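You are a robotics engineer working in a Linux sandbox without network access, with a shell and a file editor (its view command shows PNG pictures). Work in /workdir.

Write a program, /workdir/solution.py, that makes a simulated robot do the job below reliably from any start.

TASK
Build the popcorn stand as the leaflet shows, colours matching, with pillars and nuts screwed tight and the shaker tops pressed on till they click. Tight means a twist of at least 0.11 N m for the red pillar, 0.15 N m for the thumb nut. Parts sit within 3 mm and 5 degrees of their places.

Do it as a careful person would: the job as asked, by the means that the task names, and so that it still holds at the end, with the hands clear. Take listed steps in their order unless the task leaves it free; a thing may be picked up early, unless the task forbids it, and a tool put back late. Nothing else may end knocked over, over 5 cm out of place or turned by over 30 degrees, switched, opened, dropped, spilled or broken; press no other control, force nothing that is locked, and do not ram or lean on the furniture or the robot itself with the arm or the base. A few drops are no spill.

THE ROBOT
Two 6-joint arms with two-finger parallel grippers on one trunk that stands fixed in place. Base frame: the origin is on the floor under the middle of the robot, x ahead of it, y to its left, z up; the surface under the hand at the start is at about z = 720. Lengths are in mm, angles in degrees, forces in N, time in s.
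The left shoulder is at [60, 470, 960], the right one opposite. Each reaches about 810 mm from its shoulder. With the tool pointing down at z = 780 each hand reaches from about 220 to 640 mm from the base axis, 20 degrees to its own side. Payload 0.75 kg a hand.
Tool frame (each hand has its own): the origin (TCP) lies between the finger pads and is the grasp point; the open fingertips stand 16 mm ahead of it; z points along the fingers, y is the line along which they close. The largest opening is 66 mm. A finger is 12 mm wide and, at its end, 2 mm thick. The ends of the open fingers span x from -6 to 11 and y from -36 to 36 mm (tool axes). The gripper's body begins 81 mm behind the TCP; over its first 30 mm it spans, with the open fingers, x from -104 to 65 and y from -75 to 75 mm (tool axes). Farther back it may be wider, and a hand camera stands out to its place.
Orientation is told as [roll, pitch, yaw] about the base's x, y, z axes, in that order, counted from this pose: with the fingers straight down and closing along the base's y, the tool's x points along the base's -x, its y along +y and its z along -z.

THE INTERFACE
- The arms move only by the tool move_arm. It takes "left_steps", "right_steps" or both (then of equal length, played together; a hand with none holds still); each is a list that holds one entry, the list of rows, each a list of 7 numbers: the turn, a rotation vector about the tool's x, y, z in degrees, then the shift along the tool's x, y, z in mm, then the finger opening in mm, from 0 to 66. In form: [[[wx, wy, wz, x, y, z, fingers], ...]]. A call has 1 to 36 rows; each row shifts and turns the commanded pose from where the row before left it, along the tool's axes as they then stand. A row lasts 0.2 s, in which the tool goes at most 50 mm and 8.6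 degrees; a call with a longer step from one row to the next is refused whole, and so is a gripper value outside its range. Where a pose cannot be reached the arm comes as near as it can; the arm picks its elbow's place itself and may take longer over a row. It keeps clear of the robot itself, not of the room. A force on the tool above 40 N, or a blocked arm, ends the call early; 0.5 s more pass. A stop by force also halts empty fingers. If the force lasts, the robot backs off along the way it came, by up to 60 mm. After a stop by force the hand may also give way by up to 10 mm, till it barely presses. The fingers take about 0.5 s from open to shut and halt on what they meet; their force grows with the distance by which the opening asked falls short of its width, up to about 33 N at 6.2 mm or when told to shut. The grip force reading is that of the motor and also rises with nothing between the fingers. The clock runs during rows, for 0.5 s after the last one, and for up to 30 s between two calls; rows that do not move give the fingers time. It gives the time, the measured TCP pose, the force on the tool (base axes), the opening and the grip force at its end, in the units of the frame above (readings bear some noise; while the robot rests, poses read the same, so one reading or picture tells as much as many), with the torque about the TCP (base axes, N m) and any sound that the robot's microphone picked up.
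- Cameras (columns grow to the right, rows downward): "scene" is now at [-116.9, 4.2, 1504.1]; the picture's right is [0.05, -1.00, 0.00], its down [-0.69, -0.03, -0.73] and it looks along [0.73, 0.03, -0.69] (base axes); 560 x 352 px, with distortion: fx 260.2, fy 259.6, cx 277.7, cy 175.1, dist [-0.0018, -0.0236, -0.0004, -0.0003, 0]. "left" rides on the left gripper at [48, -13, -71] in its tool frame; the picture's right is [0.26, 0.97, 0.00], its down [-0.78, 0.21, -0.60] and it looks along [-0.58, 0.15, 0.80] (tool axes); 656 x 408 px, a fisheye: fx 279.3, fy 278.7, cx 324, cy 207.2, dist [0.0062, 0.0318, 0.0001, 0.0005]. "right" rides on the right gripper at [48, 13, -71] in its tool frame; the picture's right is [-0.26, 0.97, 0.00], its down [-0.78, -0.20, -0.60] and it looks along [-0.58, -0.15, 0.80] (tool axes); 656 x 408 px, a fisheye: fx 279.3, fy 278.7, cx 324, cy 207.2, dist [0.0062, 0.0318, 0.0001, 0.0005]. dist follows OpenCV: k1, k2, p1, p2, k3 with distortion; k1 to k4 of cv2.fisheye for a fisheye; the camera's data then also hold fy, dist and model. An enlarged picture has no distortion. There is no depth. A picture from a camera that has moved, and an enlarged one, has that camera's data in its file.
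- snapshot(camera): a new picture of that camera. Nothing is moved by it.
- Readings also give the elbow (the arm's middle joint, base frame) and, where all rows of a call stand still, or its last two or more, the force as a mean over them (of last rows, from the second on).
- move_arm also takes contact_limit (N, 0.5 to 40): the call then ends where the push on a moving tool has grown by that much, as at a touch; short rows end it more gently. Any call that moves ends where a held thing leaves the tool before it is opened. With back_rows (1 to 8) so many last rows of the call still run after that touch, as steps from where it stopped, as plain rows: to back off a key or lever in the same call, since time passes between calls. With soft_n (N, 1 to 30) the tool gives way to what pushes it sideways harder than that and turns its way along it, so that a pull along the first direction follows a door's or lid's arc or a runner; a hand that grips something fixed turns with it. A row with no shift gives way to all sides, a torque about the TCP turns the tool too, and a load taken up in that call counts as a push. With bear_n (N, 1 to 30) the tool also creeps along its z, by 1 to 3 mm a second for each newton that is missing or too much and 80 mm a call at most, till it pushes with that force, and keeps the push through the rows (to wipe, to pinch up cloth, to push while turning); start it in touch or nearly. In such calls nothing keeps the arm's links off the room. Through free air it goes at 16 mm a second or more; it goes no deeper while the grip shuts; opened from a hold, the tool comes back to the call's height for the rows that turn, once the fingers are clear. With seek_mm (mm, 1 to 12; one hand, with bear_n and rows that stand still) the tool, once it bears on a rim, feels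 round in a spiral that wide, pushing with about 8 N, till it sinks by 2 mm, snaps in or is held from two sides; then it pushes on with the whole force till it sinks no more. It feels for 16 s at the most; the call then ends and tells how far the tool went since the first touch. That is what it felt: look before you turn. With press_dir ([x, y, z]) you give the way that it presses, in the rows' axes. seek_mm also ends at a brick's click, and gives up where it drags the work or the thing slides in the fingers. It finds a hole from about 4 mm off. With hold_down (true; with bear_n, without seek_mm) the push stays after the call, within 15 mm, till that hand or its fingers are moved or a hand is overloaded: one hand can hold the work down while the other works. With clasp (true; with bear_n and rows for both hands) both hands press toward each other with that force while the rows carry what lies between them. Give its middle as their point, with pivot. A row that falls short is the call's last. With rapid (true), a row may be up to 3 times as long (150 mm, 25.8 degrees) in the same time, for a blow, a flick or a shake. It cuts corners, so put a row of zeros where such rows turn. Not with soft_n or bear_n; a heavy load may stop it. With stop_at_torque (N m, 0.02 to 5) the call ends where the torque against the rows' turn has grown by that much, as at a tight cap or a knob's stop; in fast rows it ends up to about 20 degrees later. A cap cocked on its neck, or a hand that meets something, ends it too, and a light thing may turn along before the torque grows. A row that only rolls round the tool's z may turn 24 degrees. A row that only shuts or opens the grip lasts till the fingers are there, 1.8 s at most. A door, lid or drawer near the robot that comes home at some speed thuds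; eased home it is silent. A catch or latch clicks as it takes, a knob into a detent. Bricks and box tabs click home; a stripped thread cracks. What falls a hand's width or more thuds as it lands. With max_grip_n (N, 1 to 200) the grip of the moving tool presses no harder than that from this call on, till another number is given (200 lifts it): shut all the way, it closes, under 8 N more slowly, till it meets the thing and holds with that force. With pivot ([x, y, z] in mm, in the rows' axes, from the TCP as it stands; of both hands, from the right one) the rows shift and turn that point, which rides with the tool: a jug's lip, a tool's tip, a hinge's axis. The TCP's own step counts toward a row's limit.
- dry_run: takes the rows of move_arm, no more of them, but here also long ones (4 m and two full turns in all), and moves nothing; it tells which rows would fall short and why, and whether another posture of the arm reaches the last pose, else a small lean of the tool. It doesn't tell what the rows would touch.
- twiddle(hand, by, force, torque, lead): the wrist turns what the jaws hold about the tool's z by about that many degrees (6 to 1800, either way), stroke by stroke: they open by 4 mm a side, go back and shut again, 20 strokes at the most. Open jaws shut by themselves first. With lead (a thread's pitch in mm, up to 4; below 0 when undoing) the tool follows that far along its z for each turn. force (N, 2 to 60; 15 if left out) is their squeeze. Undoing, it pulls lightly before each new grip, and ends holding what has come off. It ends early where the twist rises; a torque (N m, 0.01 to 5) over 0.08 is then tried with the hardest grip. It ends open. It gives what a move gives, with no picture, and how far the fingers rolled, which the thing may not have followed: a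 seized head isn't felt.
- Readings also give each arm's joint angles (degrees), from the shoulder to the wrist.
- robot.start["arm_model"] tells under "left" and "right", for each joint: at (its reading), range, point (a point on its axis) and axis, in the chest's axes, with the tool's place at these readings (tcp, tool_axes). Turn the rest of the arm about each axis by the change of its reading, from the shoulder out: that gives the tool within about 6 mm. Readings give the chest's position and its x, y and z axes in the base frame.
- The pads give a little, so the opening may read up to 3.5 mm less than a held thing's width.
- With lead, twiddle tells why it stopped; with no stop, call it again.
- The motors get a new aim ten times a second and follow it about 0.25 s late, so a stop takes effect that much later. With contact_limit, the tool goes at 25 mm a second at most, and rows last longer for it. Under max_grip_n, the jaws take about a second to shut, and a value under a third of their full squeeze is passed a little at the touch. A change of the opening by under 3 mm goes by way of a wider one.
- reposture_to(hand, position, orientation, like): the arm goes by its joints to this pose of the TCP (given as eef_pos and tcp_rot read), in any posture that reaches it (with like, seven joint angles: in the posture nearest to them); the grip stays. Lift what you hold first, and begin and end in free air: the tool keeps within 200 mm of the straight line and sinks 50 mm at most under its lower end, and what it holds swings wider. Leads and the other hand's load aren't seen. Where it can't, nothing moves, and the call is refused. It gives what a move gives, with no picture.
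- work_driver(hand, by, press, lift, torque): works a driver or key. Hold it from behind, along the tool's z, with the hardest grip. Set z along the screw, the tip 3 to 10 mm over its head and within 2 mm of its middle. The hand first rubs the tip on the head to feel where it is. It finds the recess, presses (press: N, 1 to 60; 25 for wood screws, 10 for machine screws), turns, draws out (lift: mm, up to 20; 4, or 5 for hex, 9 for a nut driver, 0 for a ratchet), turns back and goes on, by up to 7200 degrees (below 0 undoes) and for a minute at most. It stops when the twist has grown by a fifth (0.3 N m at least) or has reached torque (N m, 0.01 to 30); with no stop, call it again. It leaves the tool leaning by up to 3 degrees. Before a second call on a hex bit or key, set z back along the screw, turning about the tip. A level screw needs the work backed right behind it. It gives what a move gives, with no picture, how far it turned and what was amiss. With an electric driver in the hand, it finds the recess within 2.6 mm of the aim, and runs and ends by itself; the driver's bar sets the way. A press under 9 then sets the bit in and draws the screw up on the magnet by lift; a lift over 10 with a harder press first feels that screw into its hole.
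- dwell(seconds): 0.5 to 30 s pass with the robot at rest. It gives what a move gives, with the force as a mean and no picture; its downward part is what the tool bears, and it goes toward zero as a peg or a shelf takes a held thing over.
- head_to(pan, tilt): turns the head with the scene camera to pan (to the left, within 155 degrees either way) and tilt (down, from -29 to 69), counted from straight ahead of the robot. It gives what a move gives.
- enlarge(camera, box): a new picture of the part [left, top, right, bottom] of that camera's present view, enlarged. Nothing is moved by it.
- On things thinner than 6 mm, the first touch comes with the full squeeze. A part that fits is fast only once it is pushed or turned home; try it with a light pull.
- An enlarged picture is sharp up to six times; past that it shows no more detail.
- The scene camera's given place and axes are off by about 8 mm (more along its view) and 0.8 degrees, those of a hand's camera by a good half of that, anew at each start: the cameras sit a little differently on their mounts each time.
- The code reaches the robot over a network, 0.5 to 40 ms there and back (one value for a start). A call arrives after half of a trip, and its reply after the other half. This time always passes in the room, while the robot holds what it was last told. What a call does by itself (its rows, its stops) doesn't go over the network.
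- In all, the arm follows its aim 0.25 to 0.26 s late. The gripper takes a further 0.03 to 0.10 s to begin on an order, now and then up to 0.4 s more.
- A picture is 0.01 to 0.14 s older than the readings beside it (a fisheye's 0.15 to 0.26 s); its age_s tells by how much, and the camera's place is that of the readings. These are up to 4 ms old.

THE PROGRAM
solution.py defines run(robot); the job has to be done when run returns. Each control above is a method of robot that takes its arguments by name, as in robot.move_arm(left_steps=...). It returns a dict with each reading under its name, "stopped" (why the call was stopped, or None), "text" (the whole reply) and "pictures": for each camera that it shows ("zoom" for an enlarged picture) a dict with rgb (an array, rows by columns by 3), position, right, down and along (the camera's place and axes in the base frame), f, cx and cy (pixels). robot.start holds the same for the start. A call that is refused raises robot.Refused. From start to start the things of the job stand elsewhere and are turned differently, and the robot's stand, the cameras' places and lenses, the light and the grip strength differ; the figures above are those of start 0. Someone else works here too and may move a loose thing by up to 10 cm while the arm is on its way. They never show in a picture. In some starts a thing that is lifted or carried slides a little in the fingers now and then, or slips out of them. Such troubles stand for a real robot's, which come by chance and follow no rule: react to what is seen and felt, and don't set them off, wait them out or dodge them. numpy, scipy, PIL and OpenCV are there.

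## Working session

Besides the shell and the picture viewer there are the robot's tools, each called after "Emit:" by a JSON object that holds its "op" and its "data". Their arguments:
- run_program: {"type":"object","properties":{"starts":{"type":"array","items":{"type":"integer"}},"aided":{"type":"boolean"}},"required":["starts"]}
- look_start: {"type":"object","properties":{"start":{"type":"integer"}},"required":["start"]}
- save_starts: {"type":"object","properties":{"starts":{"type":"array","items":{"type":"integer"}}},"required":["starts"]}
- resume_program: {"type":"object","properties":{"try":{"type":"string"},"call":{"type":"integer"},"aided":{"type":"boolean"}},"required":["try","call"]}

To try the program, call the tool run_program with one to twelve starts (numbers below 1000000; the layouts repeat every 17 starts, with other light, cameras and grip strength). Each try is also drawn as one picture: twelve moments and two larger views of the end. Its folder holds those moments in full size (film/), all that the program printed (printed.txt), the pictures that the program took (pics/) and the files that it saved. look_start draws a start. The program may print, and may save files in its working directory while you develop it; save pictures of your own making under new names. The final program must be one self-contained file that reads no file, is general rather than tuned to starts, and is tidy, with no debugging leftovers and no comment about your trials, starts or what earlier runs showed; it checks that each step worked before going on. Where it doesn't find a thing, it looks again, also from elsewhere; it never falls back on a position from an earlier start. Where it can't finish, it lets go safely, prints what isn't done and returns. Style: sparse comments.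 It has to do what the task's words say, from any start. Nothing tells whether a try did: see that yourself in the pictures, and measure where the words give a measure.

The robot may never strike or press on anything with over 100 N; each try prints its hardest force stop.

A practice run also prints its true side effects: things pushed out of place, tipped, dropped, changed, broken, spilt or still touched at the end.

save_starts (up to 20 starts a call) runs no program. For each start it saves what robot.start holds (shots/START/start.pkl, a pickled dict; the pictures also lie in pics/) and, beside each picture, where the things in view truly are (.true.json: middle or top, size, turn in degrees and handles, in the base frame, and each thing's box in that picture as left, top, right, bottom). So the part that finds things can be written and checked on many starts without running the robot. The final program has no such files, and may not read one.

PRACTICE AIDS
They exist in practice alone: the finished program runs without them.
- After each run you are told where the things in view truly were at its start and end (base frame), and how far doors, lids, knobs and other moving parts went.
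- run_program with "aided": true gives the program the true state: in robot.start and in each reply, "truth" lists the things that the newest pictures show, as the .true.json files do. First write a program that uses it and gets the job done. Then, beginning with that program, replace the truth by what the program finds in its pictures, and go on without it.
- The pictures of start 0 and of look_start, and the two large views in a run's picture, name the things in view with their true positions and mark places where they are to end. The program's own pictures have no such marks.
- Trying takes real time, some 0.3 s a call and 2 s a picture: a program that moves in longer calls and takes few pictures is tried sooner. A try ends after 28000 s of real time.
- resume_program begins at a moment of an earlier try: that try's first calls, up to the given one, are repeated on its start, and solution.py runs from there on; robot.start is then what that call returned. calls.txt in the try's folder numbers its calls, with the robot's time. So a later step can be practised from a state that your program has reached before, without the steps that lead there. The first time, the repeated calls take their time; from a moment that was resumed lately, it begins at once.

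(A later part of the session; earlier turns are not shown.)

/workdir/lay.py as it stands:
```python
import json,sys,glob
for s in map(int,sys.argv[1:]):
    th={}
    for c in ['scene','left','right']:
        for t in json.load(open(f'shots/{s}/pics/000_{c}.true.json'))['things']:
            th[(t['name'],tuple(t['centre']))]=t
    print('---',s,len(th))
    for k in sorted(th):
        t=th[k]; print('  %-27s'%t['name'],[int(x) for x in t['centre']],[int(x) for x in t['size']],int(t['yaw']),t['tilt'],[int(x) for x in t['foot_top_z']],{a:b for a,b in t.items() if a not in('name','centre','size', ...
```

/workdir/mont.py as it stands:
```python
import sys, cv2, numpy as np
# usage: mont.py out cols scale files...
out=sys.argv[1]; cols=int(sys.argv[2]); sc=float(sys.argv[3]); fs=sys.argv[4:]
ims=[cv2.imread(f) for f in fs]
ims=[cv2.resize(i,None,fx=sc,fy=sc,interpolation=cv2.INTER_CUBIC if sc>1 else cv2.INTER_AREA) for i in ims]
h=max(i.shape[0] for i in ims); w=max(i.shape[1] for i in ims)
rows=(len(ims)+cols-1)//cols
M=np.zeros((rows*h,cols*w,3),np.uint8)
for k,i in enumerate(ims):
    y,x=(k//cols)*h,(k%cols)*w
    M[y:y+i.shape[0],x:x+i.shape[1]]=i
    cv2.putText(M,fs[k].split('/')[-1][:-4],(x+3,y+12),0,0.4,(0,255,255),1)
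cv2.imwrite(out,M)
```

```bash
cd /workdir && python lay.py 0 12 && ls runs/005_start1 runs/005_start1/pics runs/023_start12 runs/023_start12/pics && cat runs/005_start1/calls.txt
```

```text
--- 0 16
  blue shaker top             [358, -339, 728] [38, 38, 16] -114 0 [720, 736] 
  blue striped popcorn tub    [726, -474, 744] [58, 58, 85] -147 85 [700, 789] 
  cheese shaker               [477, -412, 762] [38, 38, 66] 116 0 [729, 795] 
  chilli shaker               [466, -326, 762] [38, 38, 66] 165 0 [729, 795] 
  popcorn sign                [658, 295, 775] [130, 4, 92] -90 2 [729, 821] 
  popcorn stand base          [538, 49, 736] [270, 165, 31] 1 0 [720, 751] 
  red pillar                  [351, 369, 751] [25, 25, 62] -157 0 [720, 782] 
  red pillar                  [383, 186, 751] [25, 25, 62] -100 0 [720, 782] 
  red shaker top              [526, -303, 737] [38, 38, 16] -15 0 [729, 745] 
  red striped popcorn tub     [557, -227, 772] [58, 58, 85] 54 0 [729, 814] 
  salt shaker                 [416, -237, 762] [38, 38, 66] -173 0 [729, 795] 
  thumb nut                   [369, -39, 730] [25, 25, 20] 14 0 [720, 740] 
  thumb nut                   [393, 311, 730] [25, 25, 20] 114 0 [720, 740] 
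  tub rack                    [558, 295, 749] [266, 92, 8] -90 0 [745, 753] 
  yellow shaker top           [311, -141, 728] [38, 38, 16] -127 0 [720, 736] 
  yellow striped popcorn tub  [655, -281, 772] [58, 58, 85] 4 0 [729, 814] 
--- 12 16
  blue shaker top             [396, -195, 733] [38, 38, 16] 75 17 [719, 747] 
  blue striped popcorn tub    [777, -424, 763] [58, 58, 85] -16 0 [720, 805] 
  cheese shaker               [605, -351, 762] [38, 38, 66] 120 0 [729, 795] 
  chilli shaker               [480, -235, 762] [38, 38, 66] 17 0 [729, 795] 
  popcorn sign                [658, 295, 775] [130, 4, 92] -90 2 [729, 821] 
  popcorn stand base          [445, -16, 736] [270, 165, 31] 94 0 [720, 751] 
  red pillar                  [398, 464, 751] [25, 25, 62] -27 0 [720, 782] 
  red pillar                  [479, 480, 751] [25, 25, 62] -58 0 [720, 782] 
  red shaker top              [297, -353, 728] [38, 38, 16] -35 0 [720, 736] 
  red striped popcorn tub     [741, -245, 745] [58, 58, 85] -73 84 [711, 779] 
  salt shaker                 [310, -255, 753] [38, 38, 66] -116 0 [720, 786] 
  thumb nut                   [364, 230, 730] [25, 25, 20] 168 0 [720, 740] 
  thumb nut                   [457, 280, 739] [25, 25, 20] 32 0 [729, 749] 
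  tub rack                    [558, 295, 749] [266, 92, 8] -90 0 [745, 753] 
  yellow shaker top           [626, -110, 728] [38, 38, 16] -12 0 [720, 736] 
  yellow striped popcorn tub  [582, -223, 772] [58, 58, 85] -117 0 [729, 814] 
runs/005_start1:
calls.txt
film
film.png
log.txt
pics
printed.txt
solution.py
survey.pkl

runs/005_start1/pics:
000_left.json
000_left.png
000_right.json
000_right.png
000_scene.json
000_scene.png
003_scene.json
003_scene.png
004_zoom.json
004_zoom.png
005_zoom.json
005_zoom.png
006_zoom.json
006_zoom.png
007_zoom.json
007_zoom.png
008_zoom.json
008_zoom.png
009_zoom.json
009_zoom.png
010_zoom.json
010_zoom.png

runs/023_start12:
calls.txt
film
film.png
log.txt
pics
printed.txt
solution.py

runs/023_start12/pics:
457_left.json
457_left.png
458_right.json
458_right.png
462_scene.json
462_scene.png
470_left.json
470_left.png
474_left.json
474_left.png
554_left.json
554_left.png
560_scene.json
560_scene.png
568_right.json
568_right.png
585_right.json
585_right.png
592_scene.json
592_scene.png
605_right.json
605_right.png
680_right.json
680_right.png
686_scene.json
686_scene.png
695_right.json
695_right.png
703_right.json
703_right.png
716_right.json
716_right.png
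733_scene.json
733_scene.png
1 3.0 s move_arm
2 4.2 s head_to
3 4.2 s snapshot
4 4.3 s enlarge
5 4.3 s enlarge
6 4.4 s enlarge
7 4.4 s enlarge
8 4.5 s enlarge
9 4.5 s enlarge
10 4.5 s enlarge
```

View /workdir/v/maps.png

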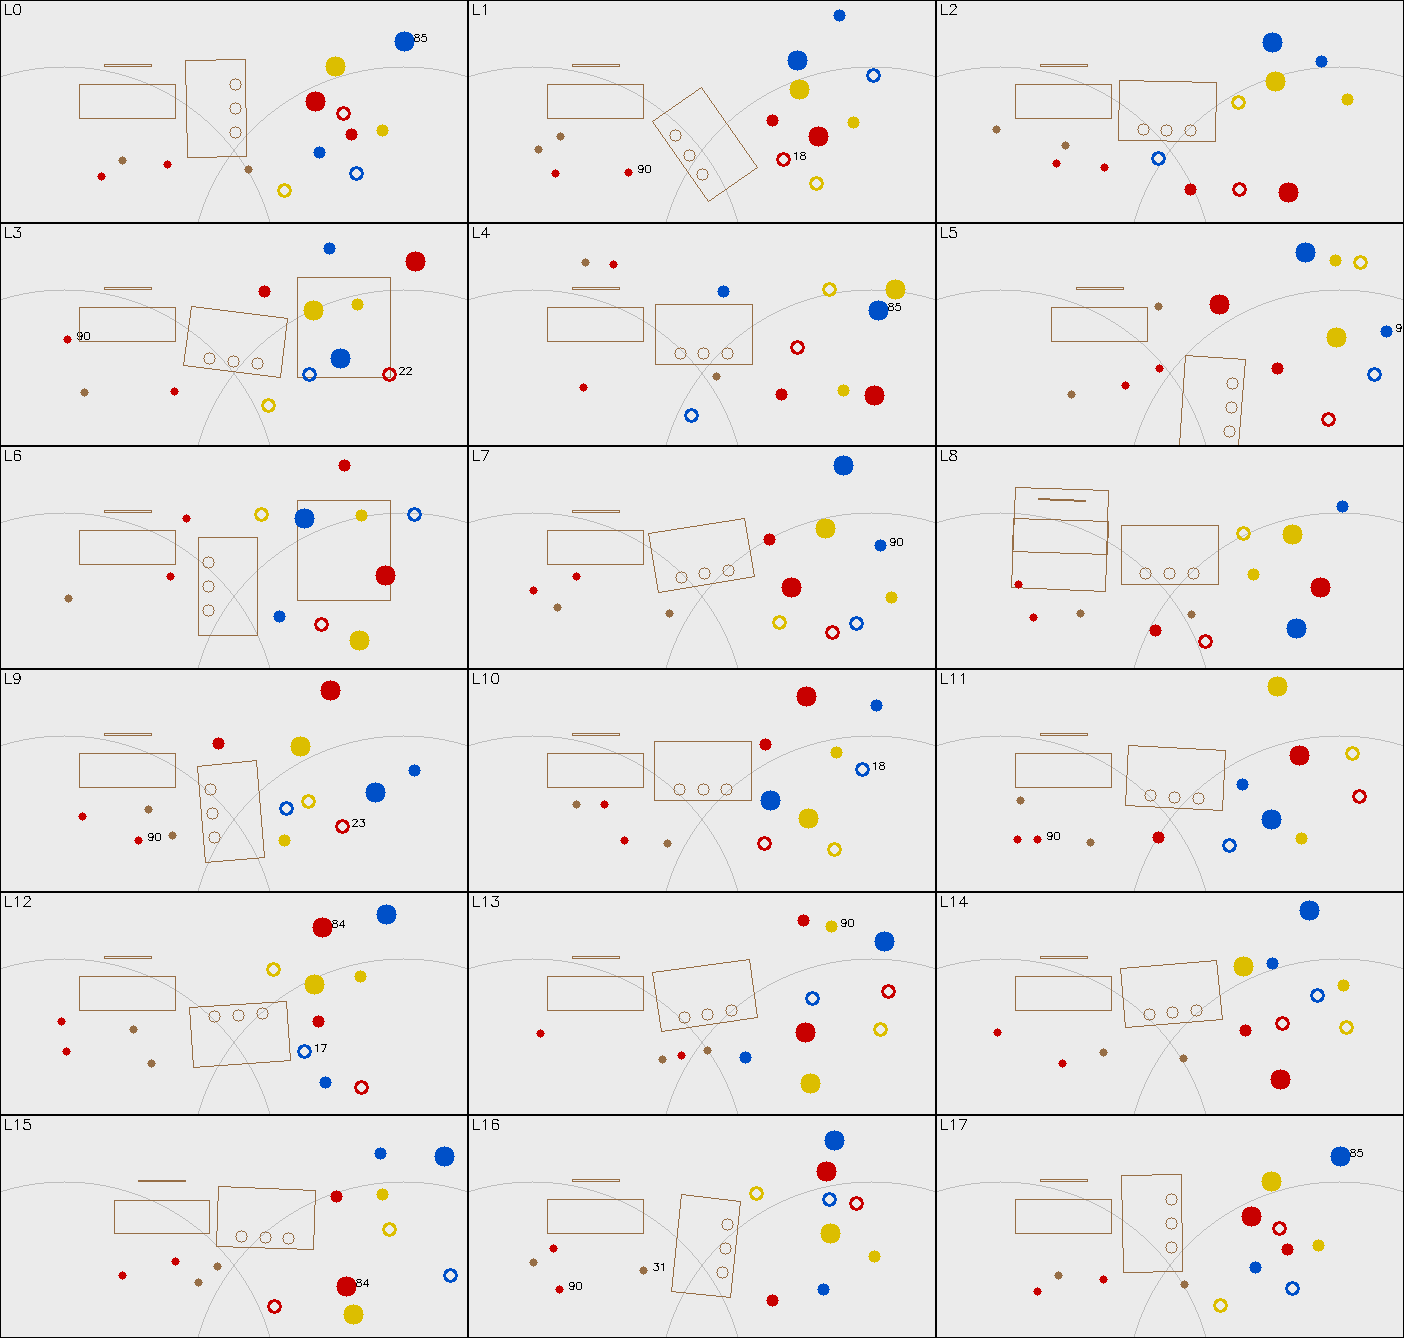

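View /workdir/start0/pics/000_scene.png

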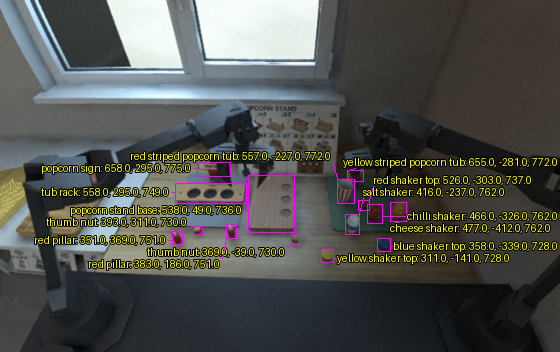

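```bash
cd /workdir && tail -20 runs/005_start4/solution.py; python mont.py v/a.png 3 1 runs/005_start4/pics/00[4-9]_zoom.png runs/005_start3/pics/00[4-9]_zoom.png; cat runs/005_start4/pics/004_zoom.json
```

```text
            r=s.robot.move_arm(**{s.side+'_steps':[rows[i:i+36]]},**kw); s.take(r)
            if r['stopped']: break
        log(s.side,'t',r['t'],'cmd',s.cp,'err',s.p-s.cp,'rot',Rot.from_matrix(s.R@s.cR.T).as_rotvec(degrees=True),'F',s.F,'w',s.w,r['stopped'] or '')
        return r
def proj(c,P):
    d=np.atleast_2d(P)-c['position']; x=d@c['right'];y=d@c['down'];z=d@c['along']
    return np.c_[c['f']*x/z+c['cx'],c['f']*y/z+c['cy']]
def run(robot):
    L=Arm(robot,'left');R=Arm(robot,'right')
    t0=time.time()
    r=robot.move_arm(left_steps=[L.rows([250,430,1080],R0,n=12)],right_steps=[R.rows([250,-430,1080],R0,n=12)])
    log(r['text'],time.time()-t0)
    robot.head_to(pan=0,tilt=45)
    c=robot.snapshot(camera='scene')['pictures']['scene']
    pics=[c]
    for P,half in [((620,330,740),.3),((620,-20,740),.3),((650,-390,740),.3),((370,330,740),.33),((370,-20,740),.33),((370,-390,740),.33),((740,-110,830),.24)]:
        u,v=proj(c,P)[0]; h=half*c['f']
        r=robot.enlarge(camera='scene',box=[int(u-h),int(v-h*.625),int(u+h),int(v+h*.625)])
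        pics.append(r['pictures']['zoom']); log(time.time()-t0)
    pickle.dump(pics,open('survey.pkl','wb'))
{"position": [-118.2, -0.1, 1501.8], "right": [-0.0003, -1.0, 0.0], "down": [-0.7063, 0.0002, -0.7079], "along": [0.7079, -0.0002, -0.7063], "f": 924.6, "cx": 570.9, "cy": 162.1, "age_s": 0.091}
```

View /workdir/v/a.png

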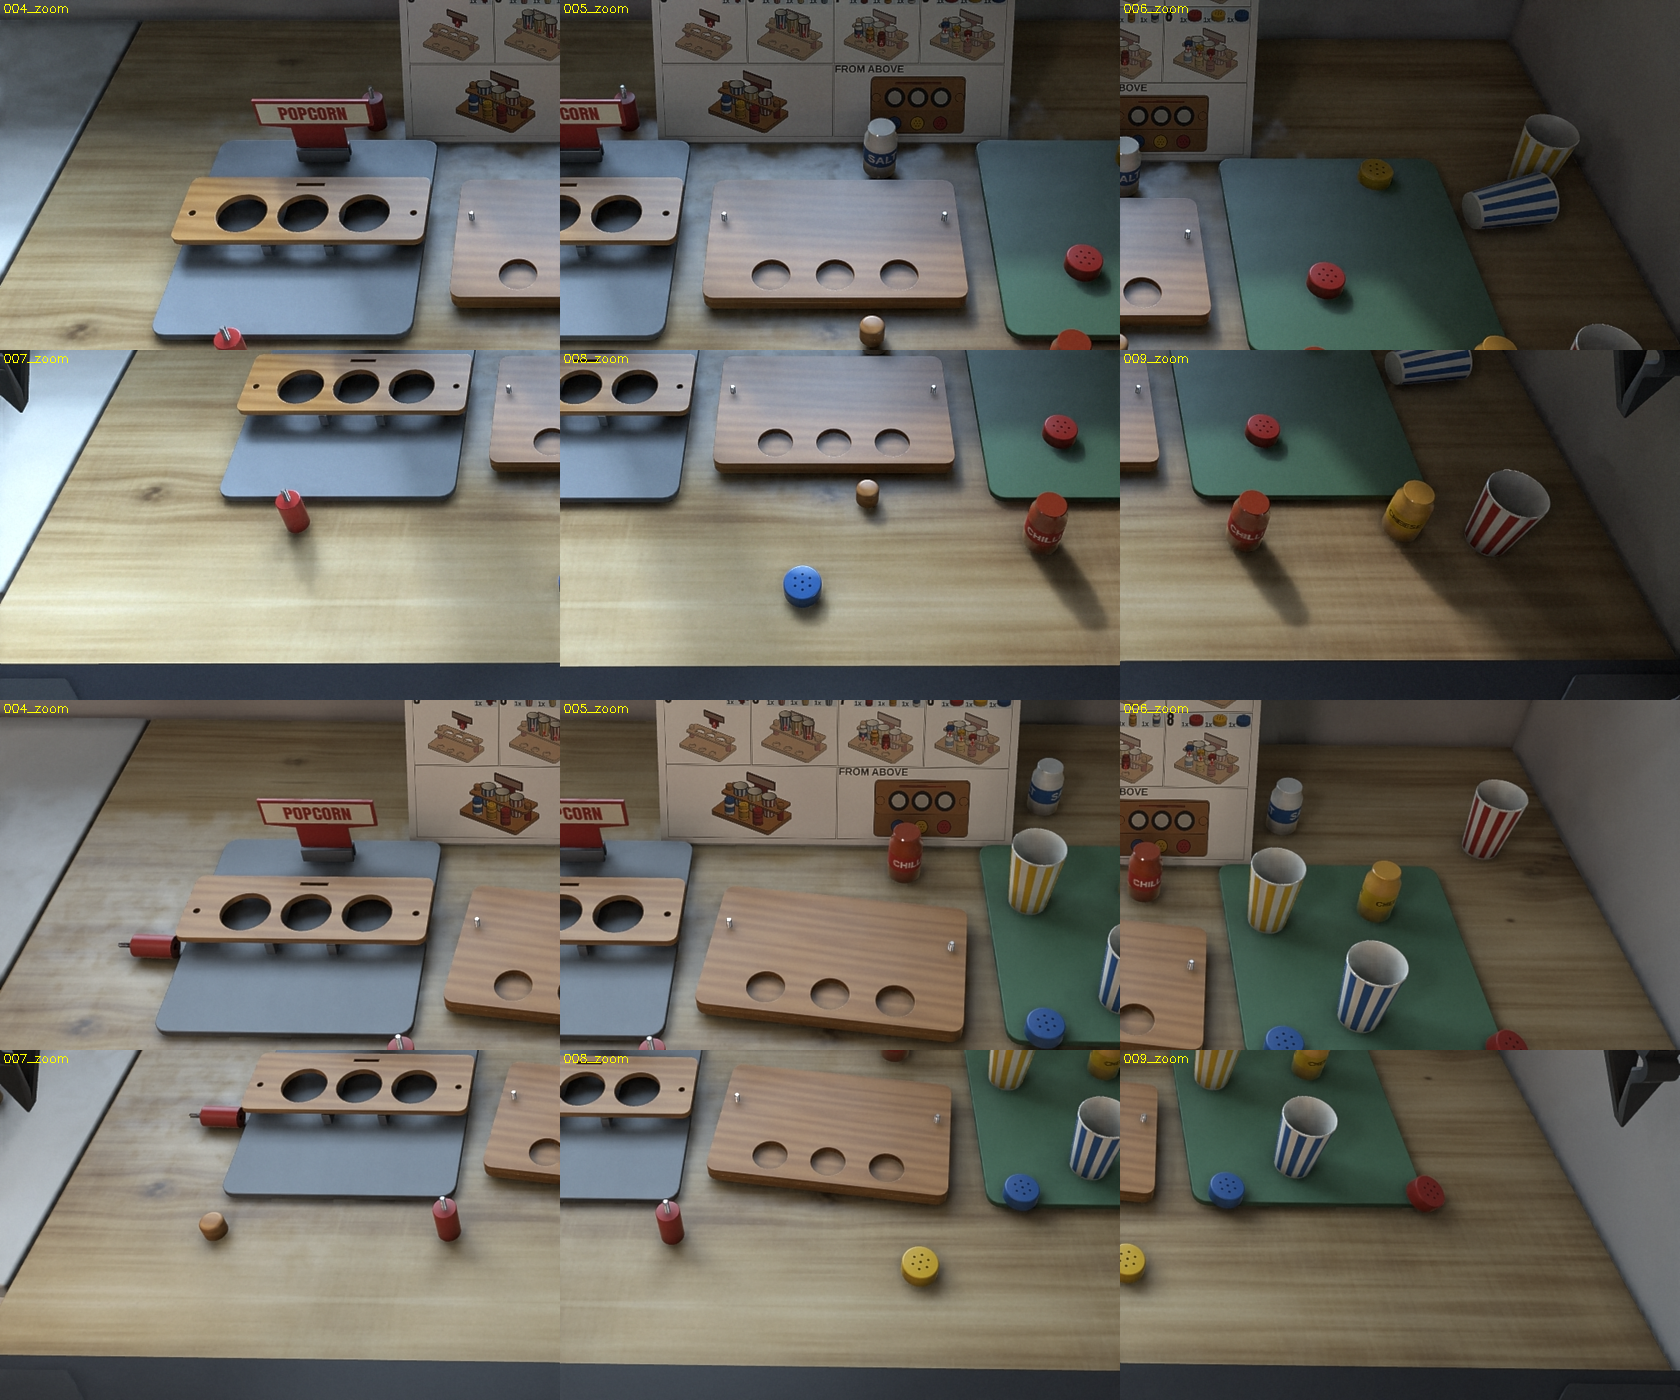

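```bash
cd /workdir
tail -25 runs/014_start12/solution.py; ls runs/014_start12/pics | tr '\n' ' '; python mont.py v/a.png 5 .5 $(ls runs/014_start12/pics/*zoom.png | head -20)
```

```text
def look(A,P,h):
    p,R=campose(A);d=(P-p)@R;r=np.hypot(*d[:2]);uv=d[:2]/r*np.arctan2(r,d[2])*279.3+[324,207];k=h/np.linalg.norm(d)*279.3
    c=A.zoom([int(max(0,uv[0]-k)),int(max(0,uv[1]-k)),int(min(656,uv[0]+k)),int(min(408,uv[1]+k))])
    n=np.c_[c['right'],c['down'],c['along']];log('look',uv,rv(n.T@fk(A.side,A.q)[1]@CR[A.side]))
    c.update(position=p,right=R[:,0],down=R[:,1],along=R[:,2],q=A.q.copy(),tp=A.p.copy(),tR=A.R.copy());return c
def tool(side,P,tilt=0,spin=0):
    a=np.degrees(np.arctan2(P[1]-SH[side][1],P[0]-60));return rz(a)@ry(-tilt)@R0@rz(spin)
def run(robot):
    L,R=arms(robot);D={};t0=time.time();log('wall',t0)
    R.to(V(250,-430,1080),R0);robot.head_to(pan=15,tilt=45)
    P=V(300,150,1000)
    for i,(sp,g) in enumerate(((0,66),(0,0),(90,66),(-90,66))):
        L.to(P,rz(19)@ry(-40+80)@R0@rz(sp),g=g);L.raw([[0]*6])
        D['grip%d'%i]=szoom(robot,L.p-L.R[:,2]*70,90);D['grip%d'%i].update(tp=L.p,tR=L.R)
    def view(A,name,P,h,tilts=(0,35),d=150):
        for t in tilts:
            Rt=tool(A.side,P,t);m,r=MOUNT[A.side];dirn=Rt@r@V(0,-np.sin(.35),np.cos(.35))
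            p=P-dirn*d-Rt@m;log(name,p)
            A.to(V(p[0],p[1],900),Rt);A.to(p,Rt);A.raw([[0]*6]);D[name+str(t)]=look(A,P,h)
        A.to(V(p[0],p[1],900),Rt)
    view(L,'nut',V(457,280,739),20,(5,35),150);view(L,'pillar',V(398,464,751),40,(5,35),150)
    view(L,'sign',V(658,295,775),85,(15,35),220)
    view(R,'shaker',V(480,-235,762),45,(5,35),150);view(R,'tub',V(582,-223,772),60,(15,35),190)
    view(R,'top',V(297,-353,728),28,(0,20),150)
    pickle.dump(D,open('d.pkl','wb'));log('wall',time.time(),time.time()-t0)
000_left.json 000_left.png 000_right.json 000_right.png 000_scene.json 000_scene.png 006_scene.json 006_scene.png 007_zoom.json 007_zoom.png 010_scene.json 010_scene.png 011_zoom.json 011_zoom.png 014_scene.json 014_scene.png 015_zoom.json 015_zoom.png 019_scene.json 019_scene.png 020_zoom.json 020_zoom.png 025_zoom.json 025_zoom.png 029_zoom.json 029_zoom.png 035_zoom.json 035_zoom.png 040_zoom.json 040_zoom.png 046_zoom.json 046_zoom.png 050_zoom.json 050_zoom.png 056_zoom.json 056_zoom.png 060_zoom.json 060_zoom.png 066_zoom.json 066_zoom.png 071_zoom.json 071_zoom.png 076_zoom.json 076_zoom.png 081_zoom.json 081_zoom.png 
```

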